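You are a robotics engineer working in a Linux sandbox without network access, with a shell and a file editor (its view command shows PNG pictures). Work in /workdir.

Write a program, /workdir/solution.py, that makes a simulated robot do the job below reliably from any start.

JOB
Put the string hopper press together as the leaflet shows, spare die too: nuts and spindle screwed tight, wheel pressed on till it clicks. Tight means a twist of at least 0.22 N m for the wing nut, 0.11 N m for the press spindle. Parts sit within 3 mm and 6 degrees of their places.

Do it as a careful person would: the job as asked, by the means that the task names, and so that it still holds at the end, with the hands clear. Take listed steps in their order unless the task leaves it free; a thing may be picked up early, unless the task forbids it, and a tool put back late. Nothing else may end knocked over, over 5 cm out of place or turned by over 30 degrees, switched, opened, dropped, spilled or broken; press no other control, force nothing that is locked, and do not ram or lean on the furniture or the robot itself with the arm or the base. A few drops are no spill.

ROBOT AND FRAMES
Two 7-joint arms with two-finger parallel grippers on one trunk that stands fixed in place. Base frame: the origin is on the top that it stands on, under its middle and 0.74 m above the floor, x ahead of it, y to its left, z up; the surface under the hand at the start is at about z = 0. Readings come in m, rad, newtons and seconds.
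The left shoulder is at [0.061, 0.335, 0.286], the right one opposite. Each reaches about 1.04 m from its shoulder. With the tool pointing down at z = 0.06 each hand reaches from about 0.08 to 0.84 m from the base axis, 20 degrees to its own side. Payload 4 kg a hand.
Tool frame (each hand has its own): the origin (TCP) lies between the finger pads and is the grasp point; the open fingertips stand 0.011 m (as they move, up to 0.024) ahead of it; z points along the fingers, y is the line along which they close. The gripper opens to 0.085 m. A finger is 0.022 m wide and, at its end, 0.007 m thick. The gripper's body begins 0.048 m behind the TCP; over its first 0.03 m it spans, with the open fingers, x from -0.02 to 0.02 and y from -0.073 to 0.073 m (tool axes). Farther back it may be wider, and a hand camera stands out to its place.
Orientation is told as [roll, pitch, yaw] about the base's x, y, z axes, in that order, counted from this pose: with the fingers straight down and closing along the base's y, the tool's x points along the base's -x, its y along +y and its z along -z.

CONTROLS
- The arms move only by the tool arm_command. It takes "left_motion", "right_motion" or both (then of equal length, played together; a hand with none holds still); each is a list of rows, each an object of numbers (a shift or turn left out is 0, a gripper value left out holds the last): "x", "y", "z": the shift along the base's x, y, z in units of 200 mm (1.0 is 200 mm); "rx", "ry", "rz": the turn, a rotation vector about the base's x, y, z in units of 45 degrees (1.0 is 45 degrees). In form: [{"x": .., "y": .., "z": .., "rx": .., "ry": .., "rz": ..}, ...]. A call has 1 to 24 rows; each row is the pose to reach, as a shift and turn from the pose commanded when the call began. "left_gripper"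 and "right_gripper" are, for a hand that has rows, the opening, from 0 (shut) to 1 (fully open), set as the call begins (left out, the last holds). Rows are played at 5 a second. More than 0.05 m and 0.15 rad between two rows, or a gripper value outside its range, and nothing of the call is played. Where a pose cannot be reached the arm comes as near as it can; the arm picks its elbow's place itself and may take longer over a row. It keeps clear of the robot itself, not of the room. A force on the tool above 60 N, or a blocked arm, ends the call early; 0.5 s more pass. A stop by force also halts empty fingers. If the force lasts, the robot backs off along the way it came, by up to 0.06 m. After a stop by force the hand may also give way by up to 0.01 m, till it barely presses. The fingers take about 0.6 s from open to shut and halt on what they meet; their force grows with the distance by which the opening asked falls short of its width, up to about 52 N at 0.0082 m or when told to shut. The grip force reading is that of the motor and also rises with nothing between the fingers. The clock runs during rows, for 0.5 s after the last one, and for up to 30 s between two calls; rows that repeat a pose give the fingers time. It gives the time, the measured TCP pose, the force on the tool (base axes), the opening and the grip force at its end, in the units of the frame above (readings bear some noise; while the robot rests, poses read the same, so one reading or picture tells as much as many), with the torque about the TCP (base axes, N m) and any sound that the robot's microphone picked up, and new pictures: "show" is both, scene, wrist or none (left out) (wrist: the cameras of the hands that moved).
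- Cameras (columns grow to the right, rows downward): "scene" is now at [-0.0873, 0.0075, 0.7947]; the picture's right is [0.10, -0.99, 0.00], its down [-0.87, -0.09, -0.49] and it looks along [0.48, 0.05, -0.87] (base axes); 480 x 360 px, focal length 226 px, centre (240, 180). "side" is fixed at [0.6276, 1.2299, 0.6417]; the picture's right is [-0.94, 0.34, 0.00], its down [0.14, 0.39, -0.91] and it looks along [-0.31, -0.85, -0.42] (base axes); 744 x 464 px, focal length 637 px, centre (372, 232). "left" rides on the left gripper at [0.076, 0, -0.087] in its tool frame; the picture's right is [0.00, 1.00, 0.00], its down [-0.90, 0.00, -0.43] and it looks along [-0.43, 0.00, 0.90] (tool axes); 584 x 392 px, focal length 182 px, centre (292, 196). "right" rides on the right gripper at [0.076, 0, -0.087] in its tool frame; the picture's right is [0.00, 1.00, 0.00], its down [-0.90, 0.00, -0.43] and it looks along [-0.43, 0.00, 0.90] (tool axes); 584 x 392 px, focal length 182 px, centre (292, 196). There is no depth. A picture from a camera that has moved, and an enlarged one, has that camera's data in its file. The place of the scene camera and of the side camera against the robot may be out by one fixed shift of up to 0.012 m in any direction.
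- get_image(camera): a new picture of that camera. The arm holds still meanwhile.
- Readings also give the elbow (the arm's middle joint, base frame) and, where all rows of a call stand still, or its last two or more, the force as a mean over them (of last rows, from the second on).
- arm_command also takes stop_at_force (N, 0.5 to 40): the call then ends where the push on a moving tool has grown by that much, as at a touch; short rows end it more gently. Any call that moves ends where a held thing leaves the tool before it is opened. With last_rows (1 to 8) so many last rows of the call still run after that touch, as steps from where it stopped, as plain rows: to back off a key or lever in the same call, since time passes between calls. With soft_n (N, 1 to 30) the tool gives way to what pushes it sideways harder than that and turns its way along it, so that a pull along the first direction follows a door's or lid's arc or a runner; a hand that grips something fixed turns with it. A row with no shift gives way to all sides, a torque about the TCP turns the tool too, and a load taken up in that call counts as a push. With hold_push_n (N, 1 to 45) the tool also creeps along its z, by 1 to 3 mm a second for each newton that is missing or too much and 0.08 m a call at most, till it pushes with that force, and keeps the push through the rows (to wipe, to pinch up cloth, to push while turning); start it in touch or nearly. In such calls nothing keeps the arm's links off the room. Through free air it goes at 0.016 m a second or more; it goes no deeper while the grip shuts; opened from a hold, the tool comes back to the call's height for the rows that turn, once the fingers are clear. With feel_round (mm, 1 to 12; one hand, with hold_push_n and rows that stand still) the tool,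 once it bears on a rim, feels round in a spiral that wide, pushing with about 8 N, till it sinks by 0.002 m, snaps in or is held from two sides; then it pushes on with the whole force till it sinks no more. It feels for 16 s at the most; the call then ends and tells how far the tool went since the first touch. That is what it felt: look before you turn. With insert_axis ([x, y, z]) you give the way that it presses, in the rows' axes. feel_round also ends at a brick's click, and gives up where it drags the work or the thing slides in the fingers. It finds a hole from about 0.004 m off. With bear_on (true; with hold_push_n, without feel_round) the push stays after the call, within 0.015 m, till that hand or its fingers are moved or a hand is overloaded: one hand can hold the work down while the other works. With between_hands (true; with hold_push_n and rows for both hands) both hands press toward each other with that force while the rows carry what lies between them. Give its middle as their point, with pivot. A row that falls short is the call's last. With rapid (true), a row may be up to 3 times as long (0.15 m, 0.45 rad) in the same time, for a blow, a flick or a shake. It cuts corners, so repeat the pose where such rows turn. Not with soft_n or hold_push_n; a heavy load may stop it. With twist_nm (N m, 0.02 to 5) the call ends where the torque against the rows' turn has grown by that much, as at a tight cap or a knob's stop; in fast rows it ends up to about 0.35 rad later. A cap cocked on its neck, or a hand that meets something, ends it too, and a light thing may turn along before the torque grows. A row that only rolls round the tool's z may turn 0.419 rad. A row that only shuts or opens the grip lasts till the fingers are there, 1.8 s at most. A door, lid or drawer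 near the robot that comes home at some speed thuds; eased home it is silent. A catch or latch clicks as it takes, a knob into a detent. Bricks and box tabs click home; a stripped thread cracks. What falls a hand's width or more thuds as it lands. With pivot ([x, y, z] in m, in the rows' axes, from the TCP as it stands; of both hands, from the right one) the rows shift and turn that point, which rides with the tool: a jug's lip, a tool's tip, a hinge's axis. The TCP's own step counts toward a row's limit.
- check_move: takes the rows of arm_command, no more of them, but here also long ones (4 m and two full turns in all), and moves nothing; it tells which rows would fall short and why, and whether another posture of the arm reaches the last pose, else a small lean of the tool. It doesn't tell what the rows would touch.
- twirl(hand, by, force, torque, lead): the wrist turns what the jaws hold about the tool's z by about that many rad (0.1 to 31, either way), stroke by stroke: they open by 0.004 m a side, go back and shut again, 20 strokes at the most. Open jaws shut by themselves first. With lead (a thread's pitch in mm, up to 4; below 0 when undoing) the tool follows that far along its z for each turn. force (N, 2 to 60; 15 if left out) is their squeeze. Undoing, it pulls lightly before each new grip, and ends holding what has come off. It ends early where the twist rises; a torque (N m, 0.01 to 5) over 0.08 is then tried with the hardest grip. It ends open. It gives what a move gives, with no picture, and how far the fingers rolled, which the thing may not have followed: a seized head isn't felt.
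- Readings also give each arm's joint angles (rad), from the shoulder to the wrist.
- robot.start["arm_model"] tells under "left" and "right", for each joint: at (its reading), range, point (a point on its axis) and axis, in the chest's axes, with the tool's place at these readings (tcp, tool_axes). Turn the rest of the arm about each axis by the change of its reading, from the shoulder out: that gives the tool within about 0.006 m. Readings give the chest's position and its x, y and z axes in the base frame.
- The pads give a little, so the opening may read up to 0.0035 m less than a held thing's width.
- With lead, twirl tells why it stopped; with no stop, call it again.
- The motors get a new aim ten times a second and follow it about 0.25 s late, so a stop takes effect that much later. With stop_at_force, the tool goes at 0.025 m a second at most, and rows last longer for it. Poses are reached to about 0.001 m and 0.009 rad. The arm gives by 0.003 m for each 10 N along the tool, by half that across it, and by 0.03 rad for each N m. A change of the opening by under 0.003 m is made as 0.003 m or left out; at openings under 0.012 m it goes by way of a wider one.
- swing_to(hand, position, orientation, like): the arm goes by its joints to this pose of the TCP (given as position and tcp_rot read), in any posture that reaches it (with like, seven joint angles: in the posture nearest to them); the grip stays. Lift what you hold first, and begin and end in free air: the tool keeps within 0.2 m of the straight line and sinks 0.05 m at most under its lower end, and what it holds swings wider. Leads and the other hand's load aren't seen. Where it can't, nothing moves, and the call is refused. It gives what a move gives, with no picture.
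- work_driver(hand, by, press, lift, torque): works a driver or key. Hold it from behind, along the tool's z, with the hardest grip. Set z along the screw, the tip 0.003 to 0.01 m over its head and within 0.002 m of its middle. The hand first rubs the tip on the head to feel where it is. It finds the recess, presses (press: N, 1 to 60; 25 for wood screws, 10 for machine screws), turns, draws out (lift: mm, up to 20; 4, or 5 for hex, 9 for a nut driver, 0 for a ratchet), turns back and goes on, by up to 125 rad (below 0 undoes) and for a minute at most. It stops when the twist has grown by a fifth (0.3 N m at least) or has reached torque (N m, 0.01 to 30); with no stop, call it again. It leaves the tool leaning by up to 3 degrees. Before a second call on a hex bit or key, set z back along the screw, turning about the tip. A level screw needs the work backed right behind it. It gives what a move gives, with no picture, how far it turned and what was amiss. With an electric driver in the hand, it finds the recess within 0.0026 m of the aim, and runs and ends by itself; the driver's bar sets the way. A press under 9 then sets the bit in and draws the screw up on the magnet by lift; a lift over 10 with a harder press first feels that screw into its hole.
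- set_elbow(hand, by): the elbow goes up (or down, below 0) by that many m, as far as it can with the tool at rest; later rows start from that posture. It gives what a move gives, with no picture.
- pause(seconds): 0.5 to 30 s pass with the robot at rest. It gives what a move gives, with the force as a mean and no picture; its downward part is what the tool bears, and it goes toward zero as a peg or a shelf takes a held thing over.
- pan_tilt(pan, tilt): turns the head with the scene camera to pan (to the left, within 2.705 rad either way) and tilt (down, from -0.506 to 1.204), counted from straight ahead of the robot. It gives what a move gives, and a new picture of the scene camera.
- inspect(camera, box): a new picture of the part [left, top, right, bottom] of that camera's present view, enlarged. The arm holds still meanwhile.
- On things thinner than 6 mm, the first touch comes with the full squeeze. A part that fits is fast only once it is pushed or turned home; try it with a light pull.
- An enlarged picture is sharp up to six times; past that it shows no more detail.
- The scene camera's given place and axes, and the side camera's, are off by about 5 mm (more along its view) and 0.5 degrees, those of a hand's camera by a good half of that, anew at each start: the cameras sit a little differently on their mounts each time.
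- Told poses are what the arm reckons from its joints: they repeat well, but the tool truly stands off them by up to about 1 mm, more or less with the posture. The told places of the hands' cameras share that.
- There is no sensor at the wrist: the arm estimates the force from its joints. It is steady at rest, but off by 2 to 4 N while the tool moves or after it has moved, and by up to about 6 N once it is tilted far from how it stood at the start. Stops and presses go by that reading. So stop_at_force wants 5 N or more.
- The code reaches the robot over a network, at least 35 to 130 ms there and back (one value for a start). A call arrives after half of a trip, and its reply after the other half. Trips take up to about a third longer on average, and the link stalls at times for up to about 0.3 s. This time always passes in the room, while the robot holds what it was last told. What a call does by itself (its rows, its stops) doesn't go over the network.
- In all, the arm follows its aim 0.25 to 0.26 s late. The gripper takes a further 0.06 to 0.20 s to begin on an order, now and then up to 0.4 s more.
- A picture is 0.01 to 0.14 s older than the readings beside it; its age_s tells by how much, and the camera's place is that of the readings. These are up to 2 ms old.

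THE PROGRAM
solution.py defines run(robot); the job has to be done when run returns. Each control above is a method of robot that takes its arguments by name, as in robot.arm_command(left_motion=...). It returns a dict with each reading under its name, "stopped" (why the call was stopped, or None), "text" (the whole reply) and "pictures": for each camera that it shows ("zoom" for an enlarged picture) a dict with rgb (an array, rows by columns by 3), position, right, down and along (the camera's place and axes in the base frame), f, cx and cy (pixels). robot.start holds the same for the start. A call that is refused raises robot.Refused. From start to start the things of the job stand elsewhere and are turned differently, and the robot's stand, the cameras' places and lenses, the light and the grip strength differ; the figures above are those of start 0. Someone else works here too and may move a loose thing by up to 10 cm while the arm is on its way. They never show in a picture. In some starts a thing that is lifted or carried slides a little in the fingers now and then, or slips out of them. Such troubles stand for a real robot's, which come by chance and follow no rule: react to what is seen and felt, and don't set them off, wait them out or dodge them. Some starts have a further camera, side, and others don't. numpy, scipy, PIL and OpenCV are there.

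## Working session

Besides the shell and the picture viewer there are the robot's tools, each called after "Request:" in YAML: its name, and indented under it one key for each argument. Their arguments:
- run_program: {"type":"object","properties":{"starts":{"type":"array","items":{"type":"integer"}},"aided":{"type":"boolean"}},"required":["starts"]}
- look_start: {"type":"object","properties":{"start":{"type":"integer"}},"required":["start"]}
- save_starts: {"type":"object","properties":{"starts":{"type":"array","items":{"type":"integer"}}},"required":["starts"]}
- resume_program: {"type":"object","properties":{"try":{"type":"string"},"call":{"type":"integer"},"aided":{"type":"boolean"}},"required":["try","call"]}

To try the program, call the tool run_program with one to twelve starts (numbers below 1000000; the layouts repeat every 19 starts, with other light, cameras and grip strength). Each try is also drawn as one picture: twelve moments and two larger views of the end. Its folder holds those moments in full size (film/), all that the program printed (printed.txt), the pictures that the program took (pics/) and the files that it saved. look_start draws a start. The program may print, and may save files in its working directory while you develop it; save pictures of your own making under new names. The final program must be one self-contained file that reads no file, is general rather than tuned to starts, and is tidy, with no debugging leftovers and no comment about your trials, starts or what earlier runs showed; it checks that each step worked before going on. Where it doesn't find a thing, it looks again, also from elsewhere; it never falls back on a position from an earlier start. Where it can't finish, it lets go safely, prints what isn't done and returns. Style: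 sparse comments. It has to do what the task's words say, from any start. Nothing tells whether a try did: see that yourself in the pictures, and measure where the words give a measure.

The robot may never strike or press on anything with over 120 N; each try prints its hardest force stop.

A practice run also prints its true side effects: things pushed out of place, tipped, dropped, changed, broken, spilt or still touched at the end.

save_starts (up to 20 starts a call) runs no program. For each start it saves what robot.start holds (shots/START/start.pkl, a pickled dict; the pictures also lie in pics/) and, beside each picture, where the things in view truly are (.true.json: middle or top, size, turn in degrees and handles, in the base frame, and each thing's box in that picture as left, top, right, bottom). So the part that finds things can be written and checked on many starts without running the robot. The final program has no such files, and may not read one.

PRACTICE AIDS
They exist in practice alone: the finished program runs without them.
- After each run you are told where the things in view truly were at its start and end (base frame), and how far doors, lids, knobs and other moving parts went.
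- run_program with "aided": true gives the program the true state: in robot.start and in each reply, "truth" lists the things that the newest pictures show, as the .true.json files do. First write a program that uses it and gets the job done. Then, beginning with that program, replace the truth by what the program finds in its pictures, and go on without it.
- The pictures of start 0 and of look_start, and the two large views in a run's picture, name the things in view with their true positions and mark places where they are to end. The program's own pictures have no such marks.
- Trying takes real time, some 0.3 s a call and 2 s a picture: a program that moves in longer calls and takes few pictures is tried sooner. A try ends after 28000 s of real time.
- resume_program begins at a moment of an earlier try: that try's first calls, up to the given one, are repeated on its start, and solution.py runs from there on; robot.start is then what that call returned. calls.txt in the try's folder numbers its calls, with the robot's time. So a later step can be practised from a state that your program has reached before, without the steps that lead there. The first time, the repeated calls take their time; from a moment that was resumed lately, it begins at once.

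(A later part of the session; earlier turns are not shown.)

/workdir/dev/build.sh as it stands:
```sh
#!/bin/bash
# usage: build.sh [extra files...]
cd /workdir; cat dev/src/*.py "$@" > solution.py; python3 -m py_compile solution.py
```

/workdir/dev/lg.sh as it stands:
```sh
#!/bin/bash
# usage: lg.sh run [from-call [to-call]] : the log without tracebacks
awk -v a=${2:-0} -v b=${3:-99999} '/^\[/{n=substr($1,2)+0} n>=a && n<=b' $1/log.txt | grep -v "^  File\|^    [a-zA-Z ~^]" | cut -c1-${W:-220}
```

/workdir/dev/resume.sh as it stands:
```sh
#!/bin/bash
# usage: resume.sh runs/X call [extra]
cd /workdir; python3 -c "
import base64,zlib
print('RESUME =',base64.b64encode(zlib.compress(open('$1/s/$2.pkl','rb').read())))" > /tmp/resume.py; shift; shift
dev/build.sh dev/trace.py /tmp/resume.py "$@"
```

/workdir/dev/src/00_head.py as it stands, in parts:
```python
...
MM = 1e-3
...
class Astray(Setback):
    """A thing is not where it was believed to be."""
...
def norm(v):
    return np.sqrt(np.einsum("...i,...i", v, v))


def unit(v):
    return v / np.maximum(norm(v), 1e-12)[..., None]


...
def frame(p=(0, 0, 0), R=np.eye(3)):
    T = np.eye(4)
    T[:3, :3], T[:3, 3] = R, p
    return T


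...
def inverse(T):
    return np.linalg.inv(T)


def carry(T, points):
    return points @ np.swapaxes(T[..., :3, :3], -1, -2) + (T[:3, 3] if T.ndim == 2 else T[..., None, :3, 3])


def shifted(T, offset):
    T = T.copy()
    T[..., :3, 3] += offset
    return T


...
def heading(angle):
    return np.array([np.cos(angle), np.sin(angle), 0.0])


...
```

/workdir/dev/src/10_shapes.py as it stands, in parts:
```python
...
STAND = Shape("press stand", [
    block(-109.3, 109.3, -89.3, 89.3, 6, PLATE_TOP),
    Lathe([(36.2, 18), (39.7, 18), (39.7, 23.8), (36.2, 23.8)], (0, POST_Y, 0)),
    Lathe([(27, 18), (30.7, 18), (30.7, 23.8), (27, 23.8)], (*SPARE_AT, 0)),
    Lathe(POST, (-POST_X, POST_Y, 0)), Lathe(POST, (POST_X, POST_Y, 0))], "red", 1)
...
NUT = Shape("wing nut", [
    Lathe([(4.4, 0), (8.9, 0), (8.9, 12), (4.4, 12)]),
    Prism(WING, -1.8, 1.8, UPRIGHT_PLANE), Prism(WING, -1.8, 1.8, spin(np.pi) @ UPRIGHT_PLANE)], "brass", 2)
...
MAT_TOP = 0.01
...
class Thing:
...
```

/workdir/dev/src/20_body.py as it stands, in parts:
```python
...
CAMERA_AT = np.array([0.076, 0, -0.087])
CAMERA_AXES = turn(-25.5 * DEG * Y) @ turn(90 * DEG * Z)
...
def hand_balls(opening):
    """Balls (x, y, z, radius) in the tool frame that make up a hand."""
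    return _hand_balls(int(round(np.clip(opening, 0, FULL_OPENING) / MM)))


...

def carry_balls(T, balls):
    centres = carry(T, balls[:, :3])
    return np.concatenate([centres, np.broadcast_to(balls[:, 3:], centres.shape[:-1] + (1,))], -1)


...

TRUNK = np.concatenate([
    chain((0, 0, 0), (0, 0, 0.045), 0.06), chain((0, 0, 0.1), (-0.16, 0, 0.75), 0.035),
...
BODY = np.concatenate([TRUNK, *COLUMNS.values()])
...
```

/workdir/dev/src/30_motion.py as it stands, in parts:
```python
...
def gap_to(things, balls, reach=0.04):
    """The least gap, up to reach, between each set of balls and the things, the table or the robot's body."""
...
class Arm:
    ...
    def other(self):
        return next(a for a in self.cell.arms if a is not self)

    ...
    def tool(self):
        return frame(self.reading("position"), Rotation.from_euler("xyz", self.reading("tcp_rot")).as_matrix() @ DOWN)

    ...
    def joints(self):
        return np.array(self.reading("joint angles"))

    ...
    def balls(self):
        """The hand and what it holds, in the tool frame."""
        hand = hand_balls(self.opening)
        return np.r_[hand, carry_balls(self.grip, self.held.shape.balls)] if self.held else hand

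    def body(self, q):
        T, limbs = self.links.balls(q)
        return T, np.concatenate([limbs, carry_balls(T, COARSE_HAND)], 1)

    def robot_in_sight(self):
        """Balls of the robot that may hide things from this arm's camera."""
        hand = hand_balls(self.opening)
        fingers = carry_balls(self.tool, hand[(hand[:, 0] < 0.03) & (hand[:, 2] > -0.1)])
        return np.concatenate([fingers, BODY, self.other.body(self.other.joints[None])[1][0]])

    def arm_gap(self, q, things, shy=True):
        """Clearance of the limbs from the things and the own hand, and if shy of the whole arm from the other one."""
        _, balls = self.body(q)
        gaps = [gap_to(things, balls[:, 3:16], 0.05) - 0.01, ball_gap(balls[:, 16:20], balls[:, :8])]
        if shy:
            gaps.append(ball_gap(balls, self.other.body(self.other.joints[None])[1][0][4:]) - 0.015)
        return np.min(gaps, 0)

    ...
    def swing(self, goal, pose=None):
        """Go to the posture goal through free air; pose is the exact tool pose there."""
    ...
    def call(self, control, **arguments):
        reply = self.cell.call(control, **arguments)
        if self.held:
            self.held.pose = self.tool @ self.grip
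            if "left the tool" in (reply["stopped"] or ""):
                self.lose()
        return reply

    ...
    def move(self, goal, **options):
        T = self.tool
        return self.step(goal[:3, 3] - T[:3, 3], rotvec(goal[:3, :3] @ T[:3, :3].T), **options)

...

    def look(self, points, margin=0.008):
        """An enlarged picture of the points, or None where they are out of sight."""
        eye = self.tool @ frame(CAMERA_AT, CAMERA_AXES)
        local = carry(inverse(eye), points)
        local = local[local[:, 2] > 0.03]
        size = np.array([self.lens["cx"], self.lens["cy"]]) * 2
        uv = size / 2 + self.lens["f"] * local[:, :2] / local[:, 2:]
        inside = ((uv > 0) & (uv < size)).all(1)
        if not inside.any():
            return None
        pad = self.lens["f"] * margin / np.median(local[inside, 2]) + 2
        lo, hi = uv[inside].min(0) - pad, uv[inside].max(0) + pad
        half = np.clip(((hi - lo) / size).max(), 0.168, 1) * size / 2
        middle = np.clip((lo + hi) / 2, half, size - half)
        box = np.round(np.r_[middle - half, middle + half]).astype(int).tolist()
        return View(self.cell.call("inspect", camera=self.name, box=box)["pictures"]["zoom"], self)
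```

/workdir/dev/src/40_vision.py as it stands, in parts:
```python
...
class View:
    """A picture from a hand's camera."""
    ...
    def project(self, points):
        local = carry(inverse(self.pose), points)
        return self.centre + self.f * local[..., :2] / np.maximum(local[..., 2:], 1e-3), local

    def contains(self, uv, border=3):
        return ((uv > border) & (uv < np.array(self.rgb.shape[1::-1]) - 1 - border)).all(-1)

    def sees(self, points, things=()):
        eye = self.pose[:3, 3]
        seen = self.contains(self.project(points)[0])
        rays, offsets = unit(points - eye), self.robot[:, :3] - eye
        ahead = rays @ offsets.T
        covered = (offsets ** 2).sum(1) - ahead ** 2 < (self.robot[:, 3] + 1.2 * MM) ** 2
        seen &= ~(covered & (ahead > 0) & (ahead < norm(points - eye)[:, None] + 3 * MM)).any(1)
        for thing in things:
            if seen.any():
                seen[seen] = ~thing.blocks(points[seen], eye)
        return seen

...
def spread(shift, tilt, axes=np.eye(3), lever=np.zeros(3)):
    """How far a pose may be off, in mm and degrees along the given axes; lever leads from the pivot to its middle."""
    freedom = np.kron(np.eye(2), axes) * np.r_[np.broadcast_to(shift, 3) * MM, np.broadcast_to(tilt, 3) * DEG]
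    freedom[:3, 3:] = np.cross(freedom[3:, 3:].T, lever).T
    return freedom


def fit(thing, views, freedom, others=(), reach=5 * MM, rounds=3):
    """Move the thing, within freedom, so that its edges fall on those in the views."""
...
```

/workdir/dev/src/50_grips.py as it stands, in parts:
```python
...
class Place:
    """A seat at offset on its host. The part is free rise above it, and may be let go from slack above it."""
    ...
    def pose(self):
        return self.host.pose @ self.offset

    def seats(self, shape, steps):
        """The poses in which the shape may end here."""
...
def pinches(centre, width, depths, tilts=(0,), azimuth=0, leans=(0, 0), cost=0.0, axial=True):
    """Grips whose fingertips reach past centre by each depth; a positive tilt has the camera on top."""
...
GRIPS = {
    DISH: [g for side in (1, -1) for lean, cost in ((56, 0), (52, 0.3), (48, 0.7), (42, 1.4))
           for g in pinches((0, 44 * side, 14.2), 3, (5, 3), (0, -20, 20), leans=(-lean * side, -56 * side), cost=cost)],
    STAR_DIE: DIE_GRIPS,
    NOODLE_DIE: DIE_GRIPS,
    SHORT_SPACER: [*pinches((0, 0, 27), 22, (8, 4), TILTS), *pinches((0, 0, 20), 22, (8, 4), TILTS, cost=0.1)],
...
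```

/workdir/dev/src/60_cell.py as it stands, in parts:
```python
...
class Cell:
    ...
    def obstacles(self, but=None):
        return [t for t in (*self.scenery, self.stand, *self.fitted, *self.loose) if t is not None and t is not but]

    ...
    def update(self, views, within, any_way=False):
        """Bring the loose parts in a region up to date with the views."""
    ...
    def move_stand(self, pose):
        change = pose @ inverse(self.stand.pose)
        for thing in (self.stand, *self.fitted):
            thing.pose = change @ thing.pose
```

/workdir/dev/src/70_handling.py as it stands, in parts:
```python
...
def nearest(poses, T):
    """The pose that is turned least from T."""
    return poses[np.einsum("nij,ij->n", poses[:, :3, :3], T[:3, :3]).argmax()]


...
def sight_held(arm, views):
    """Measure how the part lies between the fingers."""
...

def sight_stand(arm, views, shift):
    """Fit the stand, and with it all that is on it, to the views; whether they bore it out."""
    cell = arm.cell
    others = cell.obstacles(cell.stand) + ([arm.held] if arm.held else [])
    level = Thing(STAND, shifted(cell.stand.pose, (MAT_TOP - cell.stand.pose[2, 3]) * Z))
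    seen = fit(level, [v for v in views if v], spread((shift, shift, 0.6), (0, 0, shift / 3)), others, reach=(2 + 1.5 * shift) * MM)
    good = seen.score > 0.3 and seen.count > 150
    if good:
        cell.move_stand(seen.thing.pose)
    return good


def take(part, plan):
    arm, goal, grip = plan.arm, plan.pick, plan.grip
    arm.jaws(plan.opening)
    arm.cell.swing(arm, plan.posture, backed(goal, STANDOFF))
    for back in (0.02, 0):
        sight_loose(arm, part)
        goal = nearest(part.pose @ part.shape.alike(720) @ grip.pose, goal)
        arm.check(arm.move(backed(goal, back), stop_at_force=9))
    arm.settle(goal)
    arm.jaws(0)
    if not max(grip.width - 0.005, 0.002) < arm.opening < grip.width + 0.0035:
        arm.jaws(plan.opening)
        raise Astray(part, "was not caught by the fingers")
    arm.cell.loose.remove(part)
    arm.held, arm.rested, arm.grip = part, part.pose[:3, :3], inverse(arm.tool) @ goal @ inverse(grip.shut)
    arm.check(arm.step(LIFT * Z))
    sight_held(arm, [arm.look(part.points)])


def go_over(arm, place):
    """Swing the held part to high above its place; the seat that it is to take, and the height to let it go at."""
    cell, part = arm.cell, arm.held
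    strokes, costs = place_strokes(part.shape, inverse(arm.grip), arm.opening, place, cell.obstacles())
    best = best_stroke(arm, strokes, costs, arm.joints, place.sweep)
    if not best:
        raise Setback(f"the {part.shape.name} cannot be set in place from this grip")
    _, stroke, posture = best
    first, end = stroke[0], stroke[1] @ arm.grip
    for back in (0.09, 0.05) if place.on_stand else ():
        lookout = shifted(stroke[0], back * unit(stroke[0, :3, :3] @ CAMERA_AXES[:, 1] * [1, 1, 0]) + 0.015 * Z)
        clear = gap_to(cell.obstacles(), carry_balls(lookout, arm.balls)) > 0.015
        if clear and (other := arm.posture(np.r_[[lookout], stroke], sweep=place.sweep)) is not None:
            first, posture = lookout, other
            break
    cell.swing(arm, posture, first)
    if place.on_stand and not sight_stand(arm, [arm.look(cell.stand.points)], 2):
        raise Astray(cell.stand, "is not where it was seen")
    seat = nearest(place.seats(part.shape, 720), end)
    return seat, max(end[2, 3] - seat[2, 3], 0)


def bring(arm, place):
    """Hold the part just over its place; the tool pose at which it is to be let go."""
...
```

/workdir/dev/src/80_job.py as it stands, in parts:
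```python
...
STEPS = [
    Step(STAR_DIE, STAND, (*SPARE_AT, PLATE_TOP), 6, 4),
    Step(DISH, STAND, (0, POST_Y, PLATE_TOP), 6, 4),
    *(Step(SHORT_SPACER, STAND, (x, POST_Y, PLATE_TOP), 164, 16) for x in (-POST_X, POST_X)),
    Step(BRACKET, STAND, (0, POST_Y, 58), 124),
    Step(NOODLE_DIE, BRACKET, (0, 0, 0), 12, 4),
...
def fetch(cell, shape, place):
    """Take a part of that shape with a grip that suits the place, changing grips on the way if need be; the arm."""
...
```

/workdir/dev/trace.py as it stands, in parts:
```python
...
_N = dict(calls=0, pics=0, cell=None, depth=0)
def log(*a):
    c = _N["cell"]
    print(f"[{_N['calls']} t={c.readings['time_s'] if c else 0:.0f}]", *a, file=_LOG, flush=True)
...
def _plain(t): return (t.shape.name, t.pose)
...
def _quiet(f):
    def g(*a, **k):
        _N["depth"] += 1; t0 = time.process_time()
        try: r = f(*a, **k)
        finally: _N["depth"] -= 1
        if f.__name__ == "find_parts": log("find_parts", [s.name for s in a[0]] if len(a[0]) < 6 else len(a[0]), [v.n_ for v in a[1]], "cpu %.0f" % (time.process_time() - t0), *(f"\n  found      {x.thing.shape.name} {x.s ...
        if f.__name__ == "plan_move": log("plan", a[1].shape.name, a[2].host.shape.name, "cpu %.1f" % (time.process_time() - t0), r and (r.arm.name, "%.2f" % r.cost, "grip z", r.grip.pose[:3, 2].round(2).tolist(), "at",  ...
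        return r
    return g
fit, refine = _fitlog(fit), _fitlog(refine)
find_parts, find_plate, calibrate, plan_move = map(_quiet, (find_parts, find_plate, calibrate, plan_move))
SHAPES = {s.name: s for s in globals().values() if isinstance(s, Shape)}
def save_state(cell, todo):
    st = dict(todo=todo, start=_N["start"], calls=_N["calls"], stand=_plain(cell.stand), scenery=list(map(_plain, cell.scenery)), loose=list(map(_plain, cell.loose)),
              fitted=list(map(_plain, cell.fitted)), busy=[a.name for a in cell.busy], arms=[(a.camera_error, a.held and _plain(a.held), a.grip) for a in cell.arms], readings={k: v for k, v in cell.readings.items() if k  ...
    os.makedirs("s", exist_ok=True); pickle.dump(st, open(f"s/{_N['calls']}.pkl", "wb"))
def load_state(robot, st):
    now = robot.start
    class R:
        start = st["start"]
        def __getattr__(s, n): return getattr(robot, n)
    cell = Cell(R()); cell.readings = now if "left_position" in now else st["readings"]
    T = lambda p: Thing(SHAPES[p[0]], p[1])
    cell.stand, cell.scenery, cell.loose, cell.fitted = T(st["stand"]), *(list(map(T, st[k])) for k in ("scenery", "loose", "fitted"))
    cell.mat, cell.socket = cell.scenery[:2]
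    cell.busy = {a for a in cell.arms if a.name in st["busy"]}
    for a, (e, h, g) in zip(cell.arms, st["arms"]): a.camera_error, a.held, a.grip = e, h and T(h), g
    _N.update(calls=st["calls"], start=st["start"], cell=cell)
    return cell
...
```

```bash
cd /workdir; W=210 dev/lg.sh runs/016_start2; ls runs/016_start2/f
```

```text
[288 t=433] plan wing nut press stand cpu 0.0 None
[288 t=433] plan wing nut press stand cpu 0.0 None
[288 t=433] plan wing nut press stand cpu 0.0 None
[288 t=433] plan wing nut press stand cpu 0.0 ('right', '2.23', 'grip z', [0.0, 0.0, -1.0], 'at', '[ 0.   0.  25.9]', 'open', 0.0358)
[288 t=433] plan wing nut mat cpu 0.7 None
[288 t=433] plan wing nut press stand cpu 0.0 ('left', '2.18', 'grip z', [0.0, 0.0, -1.0], 'at', '[ 0.   0.  25.9]', 'open', 0.0358)
[288 t=433] plan wing nut mat cpu 0.7 None
[288 t=433] plan wing nut press stand cpu 0.0 ('left', '2.84', 'grip z', [0.0, 0.0, -1.0], 'at', '[ 0.   0.  25.9]', 'open', 0.0358)
[288 t=433] plan wing nut mat cpu 0.7 None
[288 t=433] plan wing nut press stand cpu 0.0 None
[288 t=433] plan wing nut press stand cpu 0.0 None
[288 t=433] plan wing nut press stand cpu 0.0 None
[288 t=433] plan wing nut press stand cpu 0.0 None
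[288 t=433] plan wing nut press stand cpu 0.0 None
[288 t=433] plan wing nut press stand cpu 0.0 None
[288 t=433] plan wing nut press stand cpu 0.0 None
[288 t=433] plan wing nut press stand cpu 0.0 None
[288 t=433] plan wing nut press stand cpu 0.0 None
[288 t=433] plan wing nut press stand cpu 0.0 None
[288 t=433] plan wing nut press stand cpu 0.0 None
[288 t=433] plan wing nut press stand cpu 0.0 None
[288 t=433] plan wing nut press stand cpu 0.0 None
[288 t=433] plan wing nut press stand cpu 0.0 None
[288 t=433] plan wing nut press stand cpu 0.0 None
[288 t=433] plan wing nut press stand cpu 0.0 None
[288 t=433] plan wing nut press stand cpu 0.0 None
[288 t=433] plan wing nut press stand cpu 0.0 None
[288 t=433] plan wing nut press stand cpu 0.0 None
[288 t=433] plan wing nut press stand cpu 0.0 None
[288 t=433] plan wing nut press stand cpu 0.0 None
[288 t=433] plan wing nut press stand cpu 0.0 None
[288 t=433] plan wing nut press stand cpu 0.0 None
[288 t=433] plan wing nut press stand cpu 0.0 None
[288 t=433] plan wing nut press stand cpu 0.0 None
[288 t=433] plan wing nut press stand cpu 0.0 None
[288 t=433] plan wing nut press stand cpu 0.0 None
[288 t=433] plan wing nut press stand cpu 0.0 None
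[288 t=433] plan wing nut press stand cpu 0.0 None
[288 t=433] plan wing nut press stand cpu 0.0 None
[288 t=433] plan wing nut press stand cpu 0.0 None
[288 t=433] plan wing nut press stand cpu 0.0 None
[288 t=433] plan wing nut press stand cpu 0.0 None
[288 t=433] plan wing nut press stand cpu 0.0 ('left', '2.18', 'grip z', [0.0, 0.0, -1.0], 'at', '[ 0.   0.  25.9]', 'open', 0.0358)
[288 t=433] plan wing nut mat cpu 0.7 None
[288 t=433] plan wing nut press stand cpu 0.0 ('right', '2.40', 'grip z', [0.0, 0.0, -1.0], 'at', '[ 0.   0.  25.9]', 'open', 0.0358)
[288 t=433] plan wing nut mat cpu 0.7 None
[288 t=433] plan wing nut press stand cpu 0.0 ('right', '2.23', 'grip z', [0.0, 0.0, -1.0], 'at', '[ 0.   0.  25.9]', 'open', 0.0358)
[288 t=433] plan wing nut mat cpu 0.7 None
[288 t=433] plan wing nut press stand cpu 0.0 None
[288 t=433] plan wing nut press stand cpu 0.0 None
[288 t=433] plan wing nut press stand cpu 0.0 None
[288 t=433] plan wing nut press stand cpu 0.0 None
[288 t=433] plan wing nut press stand cpu 0.0 None
[288 t=433] plan wing nut press stand cpu 0.0 None
[288 t=433] plan wing nut press stand cpu 0.0 None
[288 t=433] plan wing nut press stand cpu 0.0 None
[288 t=433] plan wing nut press stand cpu 0.0 None
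[288 t=433] plan wing nut press stand cpu 0.0 None
[288 t=433] plan wing nut press stand cpu 0.0 None
[288 t=433] plan wing nut press stand cpu 0.0 None
[288 t=433] plan wing nut press stand cpu 0.0 None
[288 t=433] plan wing nut press stand cpu 0.0 None
[288 t=433] plan wing nut press stand cpu 0.0 None
[288 t=433] plan wing nut press stand cpu 0.0 None
[288 t=433] plan wing nut press stand cpu 0.0 None
[288 t=433] plan wing nut press stand cpu 0.0 None
[288 t=433] plan wing nut press stand cpu 0.0 None
[288 t=433] plan wing nut press stand cpu 0.0 None
[288 t=433] plan wing nut press stand cpu 0.0 None
[288 t=433] plan wing nut press stand cpu 0.0 None
[288 t=433] plan wing nut press stand cpu 0.0 None
[288 t=433] plan wing nut press stand cpu 0.0 None
[288 t=433] plan wing nut press stand cpu 0.0 None
[288 t=433] plan wing nut press stand cpu 0.0 None
[288 t=433] plan wing nut press stand cpu 0.0 None
[288 t=433] plan wing nut press stand cpu 0.0 None
[288 t=433] plan wing nut press stand cpu 0.0 None
[288 t=433] plan wing nut press stand cpu 0.0 None
[288 t=433] plan wing nut press stand cpu 0.0 None
[288 t=433] plan wing nut press stand cpu 0.0 None
[288 t=433] plan wing nut press stand cpu 0.0 None
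[288 t=433] plan wing nut press stand cpu 0.0 ('right', '2.45', 'grip z', [0.0, 0.0, -1.0], 'at', '[ 0.   0.  25.9]', 'open', 0.0358)
[288 t=433] plan wing nut mat cpu 0.9 ('right', '2.02', 'grip z', [0.0, 0.5, -0.87], 'at', '[-0.  -8.7 31.1]', 'open', 0.0596)
[288 t=433] plan wing nut mat cpu 0.6 None
[288 t=433] plan wing nut press stand cpu 0.0 None
[288 t=433] plan wing nut press stand cpu 0.0 ('right', '2.08', 'grip z', [0.0, 0.0, -1.0], 'at', '[ 0.   0.  25.9]', 'open', 0.0358)
[288 t=433] plan wing nut mat cpu 0.9 ('right', '1.23', 'grip z', [0.0, 0.0, -1.0], 'at', '[ 0.   0.  33.5]', 'open', 0.0596)
[288 t=433] plan wing nut mat cpu 0.6 None
[288 t=433] plan wing nut press stand cpu 0.0 ('left', '2.16', 'grip z', [0.0, 0.0, -1.0], 'at', '[ 0.   0.  25.9]', 'open', 0.0358)
[288 t=433] plan wing nut mat cpu 0.9 ('left', '0.93', 'grip z', [-0.0, -0.09, -1.0], 'at', '[ 0.   1.5 33.4]', 'open', 0.0596)
[288 t=433] plan wing nut mat cpu 0.6 None
[288 t=433] plan wing nut press stand cpu 0.0 None
[288 t=433] plan wing nut press stand cpu 0.0 ('right', '2.45', 'grip z', [0.0, 0.0, -1.0], 'at', '[ 0.   0.  25.9]', 'open', 0.0358)
[288 t=433] plan wing nut mat cpu 0.9 ('right', '2.45', 'grip z', [-0.0, -0.64, -0.77], 'at', '[ 0.  11.2 29.4]', 'open', 0.0596)
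[288 t=433] plan wing nut mat cpu 0.6 None
[288 t=433] plan wing nut press stand cpu 0.0 None
[288 t=433] plan wing nut press stand cpu 0.0 ('right', '2.73', 'grip z', [0.0, 0.0, -1.0], 'at', '[ 0.   0.  25.9]', 'open', 0.0358)
[288 t=433] plan wing nut mat cpu 0.8 ('right', '3.62', 'grip z', [-0.0, -0.77, -0.64], 'at', '[ 0.  15.7 29.2]', 'open', 0.0596)
[288 t=433] plan wing nut mat cpu 0.9 ('right', '2.87', 'grip z', [-0.17, -0.98, -0.0], 'at', '[ 3.5 20.  10.7]', 'open', 0.0394)
[288 t=433] plan wing nut press stand cpu 0.0 ('right', '2.14', 'grip z', [0.0, 0.0, -1.0], 'at', '[ 0.   0.  25.9]', 'open', 0.0358)
[288 t=433] plan wing nut mat cpu 0.8 ('right', '2.04', 'grip z', [-0.0, -0.5, -0.87], 'at', '[ 0.   8.7 31.1]', 'open', 0.0596)
[288 t=433] plan wing nut mat cpu 0.6 None
[288 t=433] plan wing nut press stand cpu 0.0 ('left', '2.16', 'grip z', [0.0, 0.0, -1.0], 'at', '[ 0.   0.  25.9]', 'open', 0.0358)
[288 t=433] plan wing nut mat cpu 0.9 ('left', '0.93', 'grip z', [-0.0, -0.09, -1.0], 'at', '[ 0.   1.5 33.4]', 'open', 0.0596)
[288 t=433] plan wing nut mat cpu 0.6 None
[288 t=433] plan wing nut press stand cpu 0.0 ('right', '2.49', 'grip z', [0.0, 0.0, -1.0], 'at', '[ 0.   0.  25.9]', 'open', 0.0358)
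[288 t=433] plan wing nut mat cpu 0.9 ('left', '1.09', 'grip z', [-0.0, -0.34, -0.94], 'at', '[ 0.   6.  32.4]', 'open', 0.0596)
[288 t=433] plan wing nut mat cpu 0.6 None
[288 t=433] plan wing nut press stand cpu 0.0 ('right', '2.51', 'grip z', [0.0, 0.0, -1.0], 'at', '[ 0.   0.  25.9]', 'open', 0.0358)
[288 t=433] plan wing nut mat cpu 0.8 ('right', '1.17', 'grip z', [0.0, 0.26, -0.97], 'at', '[-0.  -4.5 32.9]', 'open', 0.0596)
[288 t=433] plan wing nut mat cpu 0.6 None
[288 t=433] plan wing nut press stand cpu 0.0 ('right', '2.14', 'grip z', [0.0, 0.0, -1.0], 'at', '[ 0.   0.  25.9]', 'open', 0.0358)
[288 t=433] plan wing nut mat cpu 0.8 ('right', '3.78', 'grip z', [-0.0, -0.77, -0.64], 'at', '[ 0.  15.7 29.2]', 'open', 0.0596)
[288 t=433] plan wing nut mat cpu 1.0 ('right', '4.97', 'grip z', [0.28, 0.87, 0.42], 'at', '[ 11.6 -19.5  11.1]', 'open', 0.03)
[289 t=455]     arm_c r [0 0 0 0 0 0] {'right_gripper': 0.464} -> [390.2 -17.8 240.9] F [ 0.2 -0.6 -0.2] T [-4. 22. -2.] o 38.4 ff 0.1 j7 -2.625  
[290 t=456]     swing r   -> [ 340.2 -126.2  270. ] F [0.8 0.  0.6] T [ 6. 33. -6.] o 38.4 ff 0.0 j7 -2.813  
[291 t=459]     swing r   -> [ 353.4 -371.2   90.2] F [-0.8  0.6  1.1] T [-6.  4.  5.] o 38.4 ff 0.0 j7 -2.567  
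[292 t=459] sight_loose wing nut [292] score 0.62 n 301 d [-0.1  0.2 -0.1] r [-1.3  2.2  0.4] at [ 321.  -390.5   18.9] tilt 90.0
[293 t=461]     arm_c r [-15.2  -8.2 -36.6  -1.3   2.2   0.7] {'stop_at_force': 9} -> [ 337.7 -378.8   54. ] F [-0.4 -0.6  2.5] T [15. -5. -5.] o 38.4 ff 0.1 j7 -2.566  
[294 t=461] sight_loose wing nut [294] score 0.60 n 279 d [-0.5 -0.4  0.3] r [ 0.4 -0.7 -0.1] at [ 320.6 -391.    19.2] tilt 90.0
[295 t=462]     arm_c r [ -8.9  -6.4 -17.2   0.5  -0.6  -0.1] {'stop_at_force': 9} -> [ 328.9 -385.4   36.2] F [-0.5 -0.6  1.6] T [16.  7. 13.] o 38.4 ff 0.1 j7 -2.545  
[296 t=463]     arm_c r [-0.1  0.2  0.6 -0.1 -0.1 -0. ]  -> [ 328.9 -385.3   37.4] F [-0.6 -0.4  1.4] T [16.  7.  4.] o 38.4 ff 0.0 j7 -2.545  
[297 t=464]     arm_c r [0 0 0 0 0 0] {'right_gripper': 0.0} -> [ 328.8 -385.3   37.5] F [-0.9 -0.2  1.8] T [12.  6.  4.] o 21.6 ff 44.4 j7 -2.545  
[298 t=466]     arm_c r [ 0.  0. 60.  0.  0.  0.]  -> [ 328.9 -385.5   97.2] F [ 0.6 -1.4 -0.2] T [ -5.  10. -16.] o 21.6 ff 44.3 j7 -2.543  
[299 t=466] sight_held wing nut [299] score 0.76 n 243 d [ 0.7 -0.8 -0.7] r [-0.2  0.6  1.9] at [ 320.8 -392.    79.8] tilt 89.2
[300 t=468]     swing r   -> [ 293.5 -414.7   99. ] F [ 0.6  0.1 -0.7] T [-7. 20.  7.] o 21.6 ff 45.1 j7 -2.658  
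[301 t=468]     arm_c r [ 0.2  0.1 -0.2 -0.1 -0.2 -0.1]  -> [ 293.8 -414.7   99. ] F [ 0.7  0.  -0.5] T [-10.  14.  -2.] o 21.6 ff 44.8 j7 -2.656  
[302 t=471]     arm_c r [ -0.1   0.1 -48.2  -0.1  -0.1   0. ] {'stop_at_force': 9} -> [ 293.4 -414.2   50.3] F [-0.1  0.1  0. ] T [-15.  12.  -1.] o 21.6 ff 44.9 j7 -2.531  
[303 t=471] sight_held wing nut [303] score 0.72 n 235 d [-0.1  0.3 -0.5] r [ 0.   0.3 -0.1] at [ 290.  -414.5   30.9] tilt 89.8
[304 t=472]     arm_c r [-0.1 -0.7  0.   0.2  0.1 -0.2]  -> [ 293.9 -415.3   50.8] F [ 0.3 -0.2  0.4] T [-11.  17.  -7.] o 21.6 ff 45.3 j7 -2.517  
[305 t=473]     arm_c r [ -0.   -0.  -13.5   0.    0.    0. ] {'stop_at_force': 10} -> [ 294.  -415.3   40.1] F [-0.5 -0.8  9.1] T [-1. 17. -1.] o 21.6 ff 44.1 j7 -2.489  
[306 t=474]     arm_c r [0 0 0 0 0 0] {'right_gripper': 0.384} -> [ 293.9 -415.4   40. ] F [ 0.3 -0.9  1.5] T [ 0. 13. -5.] o 32.4 ff 0.1 j7 -2.487  
[307 t=477]     arm_c r [ 9.2 -2.5 59.2  0.   0.   0. ] {'stop_at_force': 12} -> [ 302.9 -417.7   96.7] F [ 0.1 -0.6 -1.9] T [  7.  32. -22.] o 32.4 ff 0.0 j7 -2.632  
[307 t=477] plan wing nut press stand cpu 0.0 None
[307 t=477] plan wing nut press stand cpu 0.0 None
[307 t=477] plan wing nut press stand cpu 0.0 ('left', '2.18', 'grip z', [0.0, 0.0, -1.0], 'at', '[ 0.   0.  25.9]', 'open', 0.0358)
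[307 t=477] plan wing nut mat cpu 0.7 None
[307 t=477] plan wing nut press stand cpu 0.0 ('right', '2.60', 'grip z', [0.0, 0.0, -1.0], 'at', '[ 0.   0.  25.9]', 'open', 0.0358)
[307 t=477] plan wing nut mat cpu 0.7 None
[307 t=477] plan wing nut press stand cpu 0.0 ('right', '2.44', 'grip z', [0.0, 0.0, -1.0], 'at', '[ 0.   0.  25.9]', 'open', 0.0358)
[307 t=477] plan wing nut mat cpu 0.7 None
[307 t=477] plan wing nut press stand cpu 0.0 ('left', '2.10', 'grip z', [0.0, 0.0, -1.0], 'at', '[ 0.   0.  25.9]', 'open', 0.0358)
[307 t=477] plan wing nut mat cpu 0.7 None
[307 t=477] plan wing nut press stand cpu 0.0 None
[307 t=477] plan wing nut press stand cpu 0.0 None
[307 t=477] plan wing nut press stand cpu 0.0 None
[307 t=477] plan wing nut press stand cpu 0.0 None
[307 t=477] plan wing nut press stand cpu 0.0 None
[307 t=477] plan wing nut press stand cpu 0.0 None
[307 t=477] plan wing nut press stand cpu 0.0 None
[307 t=477] plan wing nut press stand cpu 0.0 None
[307 t=477] plan wing nut press stand cpu 0.0 None
[307 t=477] plan wing nut press stand cpu 0.0 None
[307 t=477] plan wing nut press stand cpu 0.0 None
[307 t=477] plan wing nut press stand cpu 0.0 None
[307 t=477] plan wing nut press stand cpu 0.0 None
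[307 t=477] plan wing nut press stand cpu 0.0 None
[307 t=477] plan wing nut press stand cpu 0.0 None
[307 t=477] plan wing nut press stand cpu 0.0 None
[307 t=477] plan wing nut press stand cpu 0.0 None
[307 t=477] plan wing nut press stand cpu 0.0 None
[307 t=477] plan wing nut press stand cpu 0.0 None
[307 t=477] plan wing nut press stand cpu 0.0 None
[307 t=477] plan wing nut press stand cpu 0.0 None
[307 t=477] plan wing nut press stand cpu 0.0 None
[307 t=477] plan wing nut press stand cpu 0.0 None
[307 t=477] plan wing nut press stand cpu 0.0 None
[307 t=477] plan wing nut press stand cpu 0.0 None
[307 t=477] plan wing nut press stand cpu 0.0 None
[307 t=477] plan wing nut press stand cpu 0.0 None
[307 t=477] plan wing nut press stand cpu 0.0 None
[307 t=477] plan wing nut press stand cpu 0.0 None
[307 t=477] plan wing nut press stand cpu 0.0 None
[307 t=477] plan wing nut press stand cpu 0.0 None
[307 t=477] plan wing nut press stand cpu 0.0 None
[307 t=477] plan wing nut press stand cpu 0.0 None
[307 t=477] plan wing nut press stand cpu 0.0 ('right', '2.27', 'grip z', [0.0, 0.0, -1.0], 'at', '[ 0.   0.  25.9]', 'open', 0.0358)
[307 t=477] plan wing nut mat cpu 1.0 ('right', '3.74', 'grip z', [-0.0, -0.77, -0.64], 'at', '[ 0.  15.7 29.2]', 'open', 0.0596)
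[308 t=482]     arm_c r [0 0 0 0 0 0] {'right_gripper': 0.701} -> [ 302.7 -417.7   96.6] F [ 0.1 -0.6 -2. ] T [  8.  35. -24.] o 60.5 ff 0.1 j7 -2.632  
[309 t=488]     swing r   -> [ 279.5 -510.3  115.9] F [ 1.7  0.1 -2.1] T [ 3. 27.  2.] o 60.5 ff 0.1 j7 -1.065  
[310 t=490]     swing r   -> [ 276.  -469.7   80.9] F [ 0.2 -0.1 -3.3] T [  8.  13. -14.] o 60.5 ff 0.1 j7 -0.723  
[311 t=490] sight_loose wing nut [311] score 0.71 n 326 d [-1.2  0.2 -0.2] r [ -4.7 -17.8   0.6] at [ 288.7 -414.9   18.7] tilt 90.0
[312 t=492]     arm_c r [ -4.5  27.6 -32.7  -4.7 -17.9   0.5] {'stop_at_force': 9} -> [ 271.2 -441.5   48.6] F [ 1.9  0.9 -3.1] T [-28.  19.  -4.] o 60.5 ff 0.0 j7 -0.372  
[313 t=492] sight_loose wing nut [313] score 0.73 n 338 d [ 0.1 -0.5  0. ] r [-0.  -0.1 -0. ] at [ 288.7 -415.4   18.8] tilt 90.0
[314 t=493]     arm_c r [  8.3  10.1 -14.9  -0.    0.2  -0.2] {'stop_at_force': 9} -> [ 274.7 -437.    41.9] F [ 0.3  0.3 -3.1] T [ -7.   3. -10.] o 60.5 ff 0.1 j7 -0.372 STOP stopped in row 1 (right hand): the
[314 t=493] !!!! SETBACK stopped in row 1 (right hand): the force on the tool changed by as much as was asked; the commanded pose now lies on the row's line, as far along as the tool got
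[314 t=493] Traceback (most recent call last):
<run_path>.Setback: stopped in row 1 (right hand): the force on the tool changed by as much as was asked; the commanded pose now lies on the row's line, as far along as the tool got

[314 t=493] END
292_nut.pkl
294_nut.pkl
299_nut.pkl
303_nut.pkl
311_nut.pkl
313_nut.pkl
```

```bash
cd /workdir; python3 - <<'E'
p='dev/trace.py'; s=open(p).read()
s=s.replace('''if f.__name__ == "plan_move": log("plan", a[1].shape.name, a[2].host.shape.name, "cpu %.1f" % (time.process_time() - t0), r and (r.arm.name, "%.2f" % r.cost, "grip z", r.grip.pose[:3, 2].round(2).tolist(), "at", str(r.grip.pose[:3, 3] * 1e3), "open", r.opening))
''','''if f.__name__ == "plan_moves" and _N["depth"] == 0: log("plan", a[1].shape.name, "regrips", a[4], "cpu %.1f" % (time.process_time() - t0), r and " ".join(map(str, (r[1].host.shape.name, r[1].pose[:3, 3] * 1e3, r[0].arm.name, "%.2f" % r[0].cost, "w %.0f" % (r[0].grip.width * 1e3), "z", r[0].grip.pose[:3, 2].round(2).tolist(), "at", r[0].grip.pose[:3, 3] * 1e3))))
''')
s=s.replace("find_parts, find_plate, calibrate, plan_move = map(_quiet, (find_parts, find_plate, calibrate, plan_move))","find_parts, find_plate, calibrate, plan_moves = map(_quiet, (find_parts, find_plate, calibrate, plan_moves))")
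s=s.replace("(a.camera_error, a.held and _plain(a.held), a.grip) for a in cell.arms]","(a.camera_error, a.held and _plain(a.held), a.grip) for a in cell.arms], rested=[a.rested for a in cell.arms]")
s=s.replace("    _N.update(calls=","    for a, r in zip(cell.arms, st.get(\"rested\", ())): a.rested = r\n    _N.update(calls=")
open(p,'w').write(s)
E
cat > /tmp/e1.py <<'E'
def EXPERIMENT(cell):
    step = STEPS[11]
    GRIPS[NUT] = [g for az in (72, 108) for g in pinches((0, 0, 15), 40.7, (7.6,), (90, -90), azimuth=az)]
    place = Place(cell.stand, frame(np.array(step.at) * MM), step.rise * MM, 0)
    arm = fetch(cell, NUT, place)
    end = bring(arm, place)
    save_state(cell, 11)
    log("end", end[:3, 3] * 1e3, arm.tool[:3, 2])
    arm.move(end, stop_at_force=6)
    log("nut bottom over stand", (arm.held.pose[2, 3] - cell.stand.pose[2, 3]) * 1e3)
    sight_held(arm, [arm.look(arm.held.points)])
    log("nut bottom over stand", (arm.held.pose[2, 3] - cell.stand.pose[2, 3]) * 1e3)
    save_state(cell, 11)
E
dev/resume.sh runs/015_start2 288 /tmp/e1.py
```

```text
(no output)
```

Request:
resume_program:
  try: "015_start2"
  call: 288

```text
start 2: the program ran to its end; ended at 456 s after 15 calls; force stops 0; side effects: pr nut1 is still touched; picture: runs/017_start2/film.png
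truly, at the start (base frame, m): press stand middle [0.36, -0.035, 0.101], turned -90.0 degrees; steel catch dish middle [0.533, 0.375, 0.02], turned 56.0 degrees; short spacer middle [0.269, 0.329, 0.03], turned 72.0 degrees; long spacer middle [0.223, 0.328, 0.05], turned -178.0 degrees; short spacer middle [0.233, -0.029, 0.03], turned 53.0 degrees; long spacer middle [0.216, 0.286, 0.05], turned 62.0 degrees; barrel bracket middle [0.475, -0.325, 0.028], turned -90.0 degrees; brass noodle die middle [0.147, 0.097, 0.009], turned -171.0 degrees; copper star die middle [0.355, 0.326, 0.019], turned 69.0 degrees; brass barrel middle [0.485, 0.239, 0.041], turned -64.0 degrees; wooden piston middle [0.395, 0.137, 0.036], turned -117.0 degrees; top bridge middle [0.385, -0.325, 0.03], turned -90.0 degrees; wing nut middle [0.235, -0.258, 0.019], turned -23.0 degrees; wing nut middle [0.321, -0.39, 0.019], turned 31.0 degrees; press spindle middle [0.304, -0.286, 0.025], turned 5.0 degrees; black hand wheel middle [0.182, -0.148, 0.017], turned 71.0 degrees
truly, at the end (base frame, m): press stand middle [0.36, -0.035, 0.101], turned -90.0 degrees; steel catch dish middle [0.39, -0.034, 0.038], turned -21.0 degrees; short spacer middle [0.39, 0.046, 0.048], turned -31.0 degrees; long spacer middle [0.39, -0.115, 0.12], turned 81.0 degrees; short spacer middle [0.39, -0.115, 0.048], turned 23.0 degrees; long spacer middle [0.39, 0.046, 0.12], turned -21.0 degrees; barrel bracket middle [0.391, -0.035, 0.074], turned -90.0 degrees; brass noodle die middle [0.391, -0.035, 0.077], turned 142.0 degrees; copper star die middle [0.31, 0.026, 0.037], turned 24.0 degrees; brass barrel middle [0.392, -0.035, 0.103], turned -94.0 degrees; wooden piston middle [0.392, -0.035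, 0.124], turned -177.0 degrees; top bridge middle [0.391, -0.035, 0.168], turned -90.0 degrees; wing nut middle [0.235, -0.258, 0.019], turned -23.0 degrees; wing nut middle [0.301, 0.065, 0.242], turned 60.0 degrees; press spindle middle [0.304, -0.286, 0.025], turned 5.0 degrees; black hand wheel middle [0.182, -0.148, 0.017], turned 71.0 degrees
<run_path>.Astray: the press stand is not where it was seen
```

```bash
cd /workdir; W=210 dev/lg.sh runs/017_start2; ls runs/017_start2/f
```

```text
[288 t=433] plan wing nut regrips 0 cpu 0.4 press stand [389.8  44.6 175.8] right 4.24 w 41 z [0.31, -0.95, -0.0] at [-4.6 14.3 15. ]
[288 t=433] plan wing nut regrips 0 cpu 0.0 None
[289 t=434]     arm_c r [0 0 0 0 0 0] {'right_gripper': 0.691} -> [390.3 -17.8 241. ] F [ 0.2 -0.6 -0.3] T [-5. 21. -2.] o 58.3 ff 0.0 j7 -2.625  
[290 t=437]     swing r   -> [ 383.4 -233.4  268. ] F [ 1.6  2.6 -1.4] T [-66.  28.  16.] o 58.3 ff 0.1 j7 -1.988  
[291 t=440]     swing r   -> [ 322.7 -394.2   93.9] F [ 1.7 -1.1 -0.7] T [12. 39. 16.] o 58.3 ff 0.0 j7 -1.531  
[292 t=440] sight_loose wing nut [292] score 0.63 n 312 d [-0.2 -0.  -0.4] r [-0.2  0.4  0.4] at [ 320.9 -390.8   18.6] tilt 90.0
[293 t=442]     arm_c r [  0.3   0.4 -40.3  -0.4   0.3   0.5] {'stop_at_force': 9} -> [ 323.  -393.4   53.7] F [ 0.1 -0.8 -0.7] T [ 0. 11.  4.] o 58.3 ff 0.0 j7 -1.709  
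[294 t=442] sight_loose wing nut [294] score 0.63 n 310 d [-0.3  0.2 -0.1] r [ 0.2 -0.3 -0.8] at [ 320.7 -390.6   18.4] tilt 90.0
[295 t=443]     arm_c r [ -0.5  -0.3 -20.3   0.2  -0.2  -0.7] {'stop_at_force': 9} -> [ 322.7 -393.6   33.2] F [ 0.6  0.1 -0.2] T [-11.  16.  -7.] o 58.3 ff 0.0 j7 -1.812  
[296 t=444]     arm_c r [-0.2 -0.1  0.2  0.2 -0.2 -0.3]  -> [ 322.9 -393.9   34.3] F [ 1.  -0.1 -0.9] T [-11.  33.  -9.] o 58.3 ff 0.1 j7 -1.81  
[297 t=445]     arm_c r [-0.4  0.2 -0.9 -0.1  0.2  0.1]  -> [ 322.  -393.7   33.1] F [ 1.4  0.2 -0.1] T [-2. 38.  4.] o 58.3 ff 0.1 j7 -1.815  
[298 t=447]     arm_c r [0 0 0 0 0 0] {'right_gripper': 0.0} -> [ 322.  -393.8   33.1] F [1.4 0.2 0.1] T [-1. 34.  3.] o 40.3 ff 44.2 j7 -1.817  
[299 t=448]     arm_c r [ 0.  0. 60.  0.  0.  0.]  -> [ 322.1 -393.3   92.9] F [ 1.2  0.6 -1.9] T [-11.  36.   4.] o 40.3 ff 45.2 j7 -1.536  
[300 t=448] sight_held wing nut [300] score 0.69 n 290 d [-0.8  0.8  0. ] r [ 0.1 -0.1 -0.3] at [ 319.6 -389.8   78.2] tilt 90.1
[301 t=454]     swing r   -> [ 301.1 -117.1  219.8] F [ 3.  -1.2  1.2] T [ 11.  59. -14.] o 40.3 ff 44.7 j7 -2.491  
[302 t=456]     swing r   -> [287.5  68.1 246.3] F [ 4.3 -1.6 -1.7] T [-21. -19.  -1.] o 40.3 ff 45.1 j7 -2.787  
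[303 t=456] sight_stand press stand [303] score 0.63 n 135 d [-1.  -0.1 -0.2] r [ 0.   0.  -0.1] at [359.  -35.5 103.8] tilt 0.0
[303 t=456] !!!! SETBACK the press stand is not where it was seen
[303 t=456] Traceback (most recent call last):
<run_path>.Astray: the press stand is not where it was seen

[303 t=456] END
292_nut.pkl
294_nut.pkl
300_nut.pkl
303_stand.pkl
```

```bash
cd /workdir; python3 - <<'E'
p='dev/src/40_vision.py'; s=open(p).read()
s=s.replace("""        seen = self.contains(self.project(points)[0])
        rays, offsets = unit(points - eye), self.robot[:, :3] - eye
        ahead = rays @ offsets.T
        covered = (offsets ** 2).sum(1) - ahead ** 2 < (self.robot[:, 3] + 1.2 * MM) ** 2
        seen &= ~(covered & (ahead > 0) & (ahead < norm(points - eye)[:, None] + 3 * MM)).any(1)
""","""        seen = self.contains(self.project(points)[0]) & ~behind(self.robot, points, eye)
""")
open(p,'w').write(s)
p='dev/src/20_body.py'; s=open(p).read()
s=s.replace("""TRUNK = np""",'''def behind(balls, points, eye):
    """Whether the balls hide each point from the eye."""
    rays, offsets = unit(points - eye), balls[:, :3] - eye
    ahead = rays @ offsets.T
    covered = (offsets ** 2).sum(1) - ahead ** 2 < (balls[:, 3] + 1.2 * MM) ** 2
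    return (covered & (ahead > 0) & (ahead < norm(points - eye)[:, None] + 3 * MM)).any(1)


TRUNK = np''')
open(p,'w').write(s)
p='dev/src/30_motion.py'; s=open(p).read()
a=s.index("    def robot_in_sight"); b=s.index("    def arm_gap")
s=s[:a]+'''    def robot_in_sight(self):
        """Balls of the robot that may hide things from this arm's camera."""
        fingers = carry_balls(self.tool, before_camera(hand_balls(self.opening)))
        return np.concatenate([fingers, BODY, self.other.body(self.other.joints[None])[1][0]])

'''+s[b:]
a=s.index("    def look(self")
s=s[:a]+'''    def pixels(self, T, points):
        """Where the points fall in the picture with the tool at T, their depths, and which of them are in it."""
        local = carry(inverse(T @ frame(CAMERA_AT, CAMERA_AXES)), points)
        centre = np.array([self.lens["cx"], self.lens["cy"]])
        uv = centre + self.lens["f"] * local[:, :2] / np.maximum(local[:, 2:], 1e-3)
        return uv, local[:, 2], (local[:, 2] > 0.03) & (np.abs(uv - centre) < centre).all(1)

    def share_seen(self, T, points):
        hidden = behind(carry_balls(T, before_camera(self.balls)), points, carry(T, CAMERA_AT))
        return (self.pixels(T, points)[2] & ~hidden).mean()

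    def look(self, points, margin=0.008):
        """An enlarged picture of the points, or None where they are out of sight."""
        uv, depth, inside = self.pixels(self.tool, points)
        if not inside.any():
            return None
        size = np.array([self.lens["cx"], self.lens["cy"]]) * 2
        pad = self.lens["f"] * margin / np.median(depth[inside]) + 2
        lo, hi = uv[inside].min(0) - pad, uv[inside].max(0) + pad
        half = np.clip(((hi - lo) / size).max(), 0.168, 1) * size / 2
        middle = np.clip((lo + hi) / 2, half, size - half)
        box = np.round(np.r_[middle - half, middle + half]).astype(int).tolist()
        return View(self.cell.call("inspect", camera=self.name, box=box)["pictures"]["zoom"], self)
'''
open(p,'w').write(s)
p='dev/src/20_body.py'; s=open(p).read()
s=s.replace("""def carry_balls(""","""def before_camera(balls):
    return balls[(balls[:, 0] < 0.03) & (balls[:, 2] > -0.1)]


def carry_balls(""")
open(p,'w').write(s)

p='dev/src/70_handling.py'; s=open(p).read()
a=s.index("def sight_stand"); b=s.index("def take(")
s=s[:a]+'''def sight_stand(arm, views, shift):
    """Fit the stand, and with it all that is on it, to the views."""
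    cell = arm.cell
    others = cell.obstacles(cell.stand) + ([arm.held] if arm.held else [])
    level = Thing(STAND, shifted(cell.stand.pose, (MAT_TOP - cell.stand.pose[2, 3]) * Z))
    seen = fit(level, [v for v in views if v], spread((shift, shift, 0.6), (0, 0, shift / 3)), others, reach=(2 + 1.5 * shift) * MM)
    if seen.count > 60 and seen.score < 0.25:
        raise Astray(cell.stand, "is not where it was seen")
    if seen.count > 100:
        cell.move_stand(seen.thing.pose)


'''+s[b:]
a=s.index("    first, end = stroke[0], stroke[1] @ arm.grip"); b=s.index("    seat = nearest(place.seats(part.shape, 720), end)")
s=s[:a]+'''    first, end = stroke[0], stroke[1] @ arm.grip
    for pose in lookouts(arm, first) if place.on_stand else ():
        if (other := arm.posture(np.r_[[pose], stroke], sweep=place.sweep)) is not None:
            first, posture = pose, other
            break
    cell.swing(arm, posture, first)
    if place.on_stand:
        sight_stand(arm, [arm.look(cell.stand.points)], 2)
'''+s[b:]
s=s.replace('''def go_over(''','''def lookouts(arm, T):
    """Tool poses near T that show more of the stand than T does, the best first."""
    cell = arm.cell
    offsets = [r * heading(a) + 0.015 * Z for r in (0.05, 0.09) for a in np.arange(8) * np.pi / 4]
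    poses = [shifted(T, offset) for offset in offsets]
    gains = np.array([arm.share_seen(pose, cell.stand.points) for pose in poses]) - arm.share_seen(T, cell.stand.points)
    gains[gap_to(cell.obstacles(), carry_balls(np.array(poses), arm.balls)) < 0.015] = 0
    return [poses[i] for i in np.argsort(-gains)[:5] if gains[i] > 0.15]


def go_over(''')
open(p,'w').write(s)
E
dev/resume.sh runs/015_start2 288 /tmp/e1.py
```

```text
(no output)
```

Request:
resume_program:
  try: "015_start2"
  call: 288

```text
start 2: the program ran to its end; ended at 447 s after 10 calls; force stops 0; side effects: none; picture: runs/018_start2/film.png
truly, at the start (base frame, m): press stand middle [0.36, -0.035, 0.101], turned -90.0 degrees; steel catch dish middle [0.533, 0.375, 0.02], turned 56.0 degrees; short spacer middle [0.269, 0.329, 0.03], turned 72.0 degrees; long spacer middle [0.223, 0.328, 0.05], turned -178.0 degrees; short spacer middle [0.233, -0.029, 0.03], turned 53.0 degrees; long spacer middle [0.216, 0.286, 0.05], turned 62.0 degrees; barrel bracket middle [0.475, -0.325, 0.028], turned -90.0 degrees; brass noodle die middle [0.147, 0.097, 0.009], turned -171.0 degrees; copper star die middle [0.355, 0.326, 0.019], turned 69.0 degrees; brass barrel middle [0.485, 0.239, 0.041], turned -64.0 degrees; wooden piston middle [0.395, 0.137, 0.036], turned -117.0 degrees; top bridge middle [0.385, -0.325, 0.03], turned -90.0 degrees; wing nut middle [0.235, -0.258, 0.019], turned -23.0 degrees; wing nut middle [0.321, -0.39, 0.019], turned 31.0 degrees; press spindle middle [0.304, -0.286, 0.025], turned 5.0 degrees; black hand wheel middle [0.182, -0.148, 0.017], turned 71.0 degrees
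truly, at the end (base frame, m): press stand middle [0.36, -0.035, 0.101], turned -90.0 degrees; steel catch dish middle [0.39, -0.034, 0.038], turned -21.0 degrees; short spacer middle [0.39, 0.046, 0.048], turned -31.0 degrees; long spacer middle [0.39, -0.115, 0.12], turned 81.0 degrees; short spacer middle [0.39, -0.115, 0.048], turned 23.0 degrees; long spacer middle [0.39, 0.046, 0.12], turned -21.0 degrees; barrel bracket middle [0.391, -0.035, 0.074], turned -90.0 degrees; brass noodle die middle [0.391, -0.035, 0.077], turned 142.0 degrees; copper star die middle [0.31, 0.026, 0.037], turned 24.0 degrees; brass barrel middle [0.392, -0.035, 0.103], turned -94.0 degrees; wooden piston middle [0.392, -0.035, 0.124], turned -177.0 degrees; top bridge middle [0.391, -0.035, 0.168], turned -90.0 degrees; wing nut middle [0.235, -0.258, 0.019], turned -23.0 degrees; wing nut middle [0.28, -0.373, 0.018], turned -102.0 degrees; press spindle middle [0.304, -0.286, 0.025], turned 5.0 degrees; black hand wheel middle [0.182, -0.148, 0.017], turned 71.0 degrees
<run_path>.Astray: the wing nut was not caught by the fingers
```

```bash
cd /workdir; W=210 dev/lg.sh runs/018_start2 299; ls runs/018_start2/f
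```

```text
292_nut.pkl
294_nut.pkl
```

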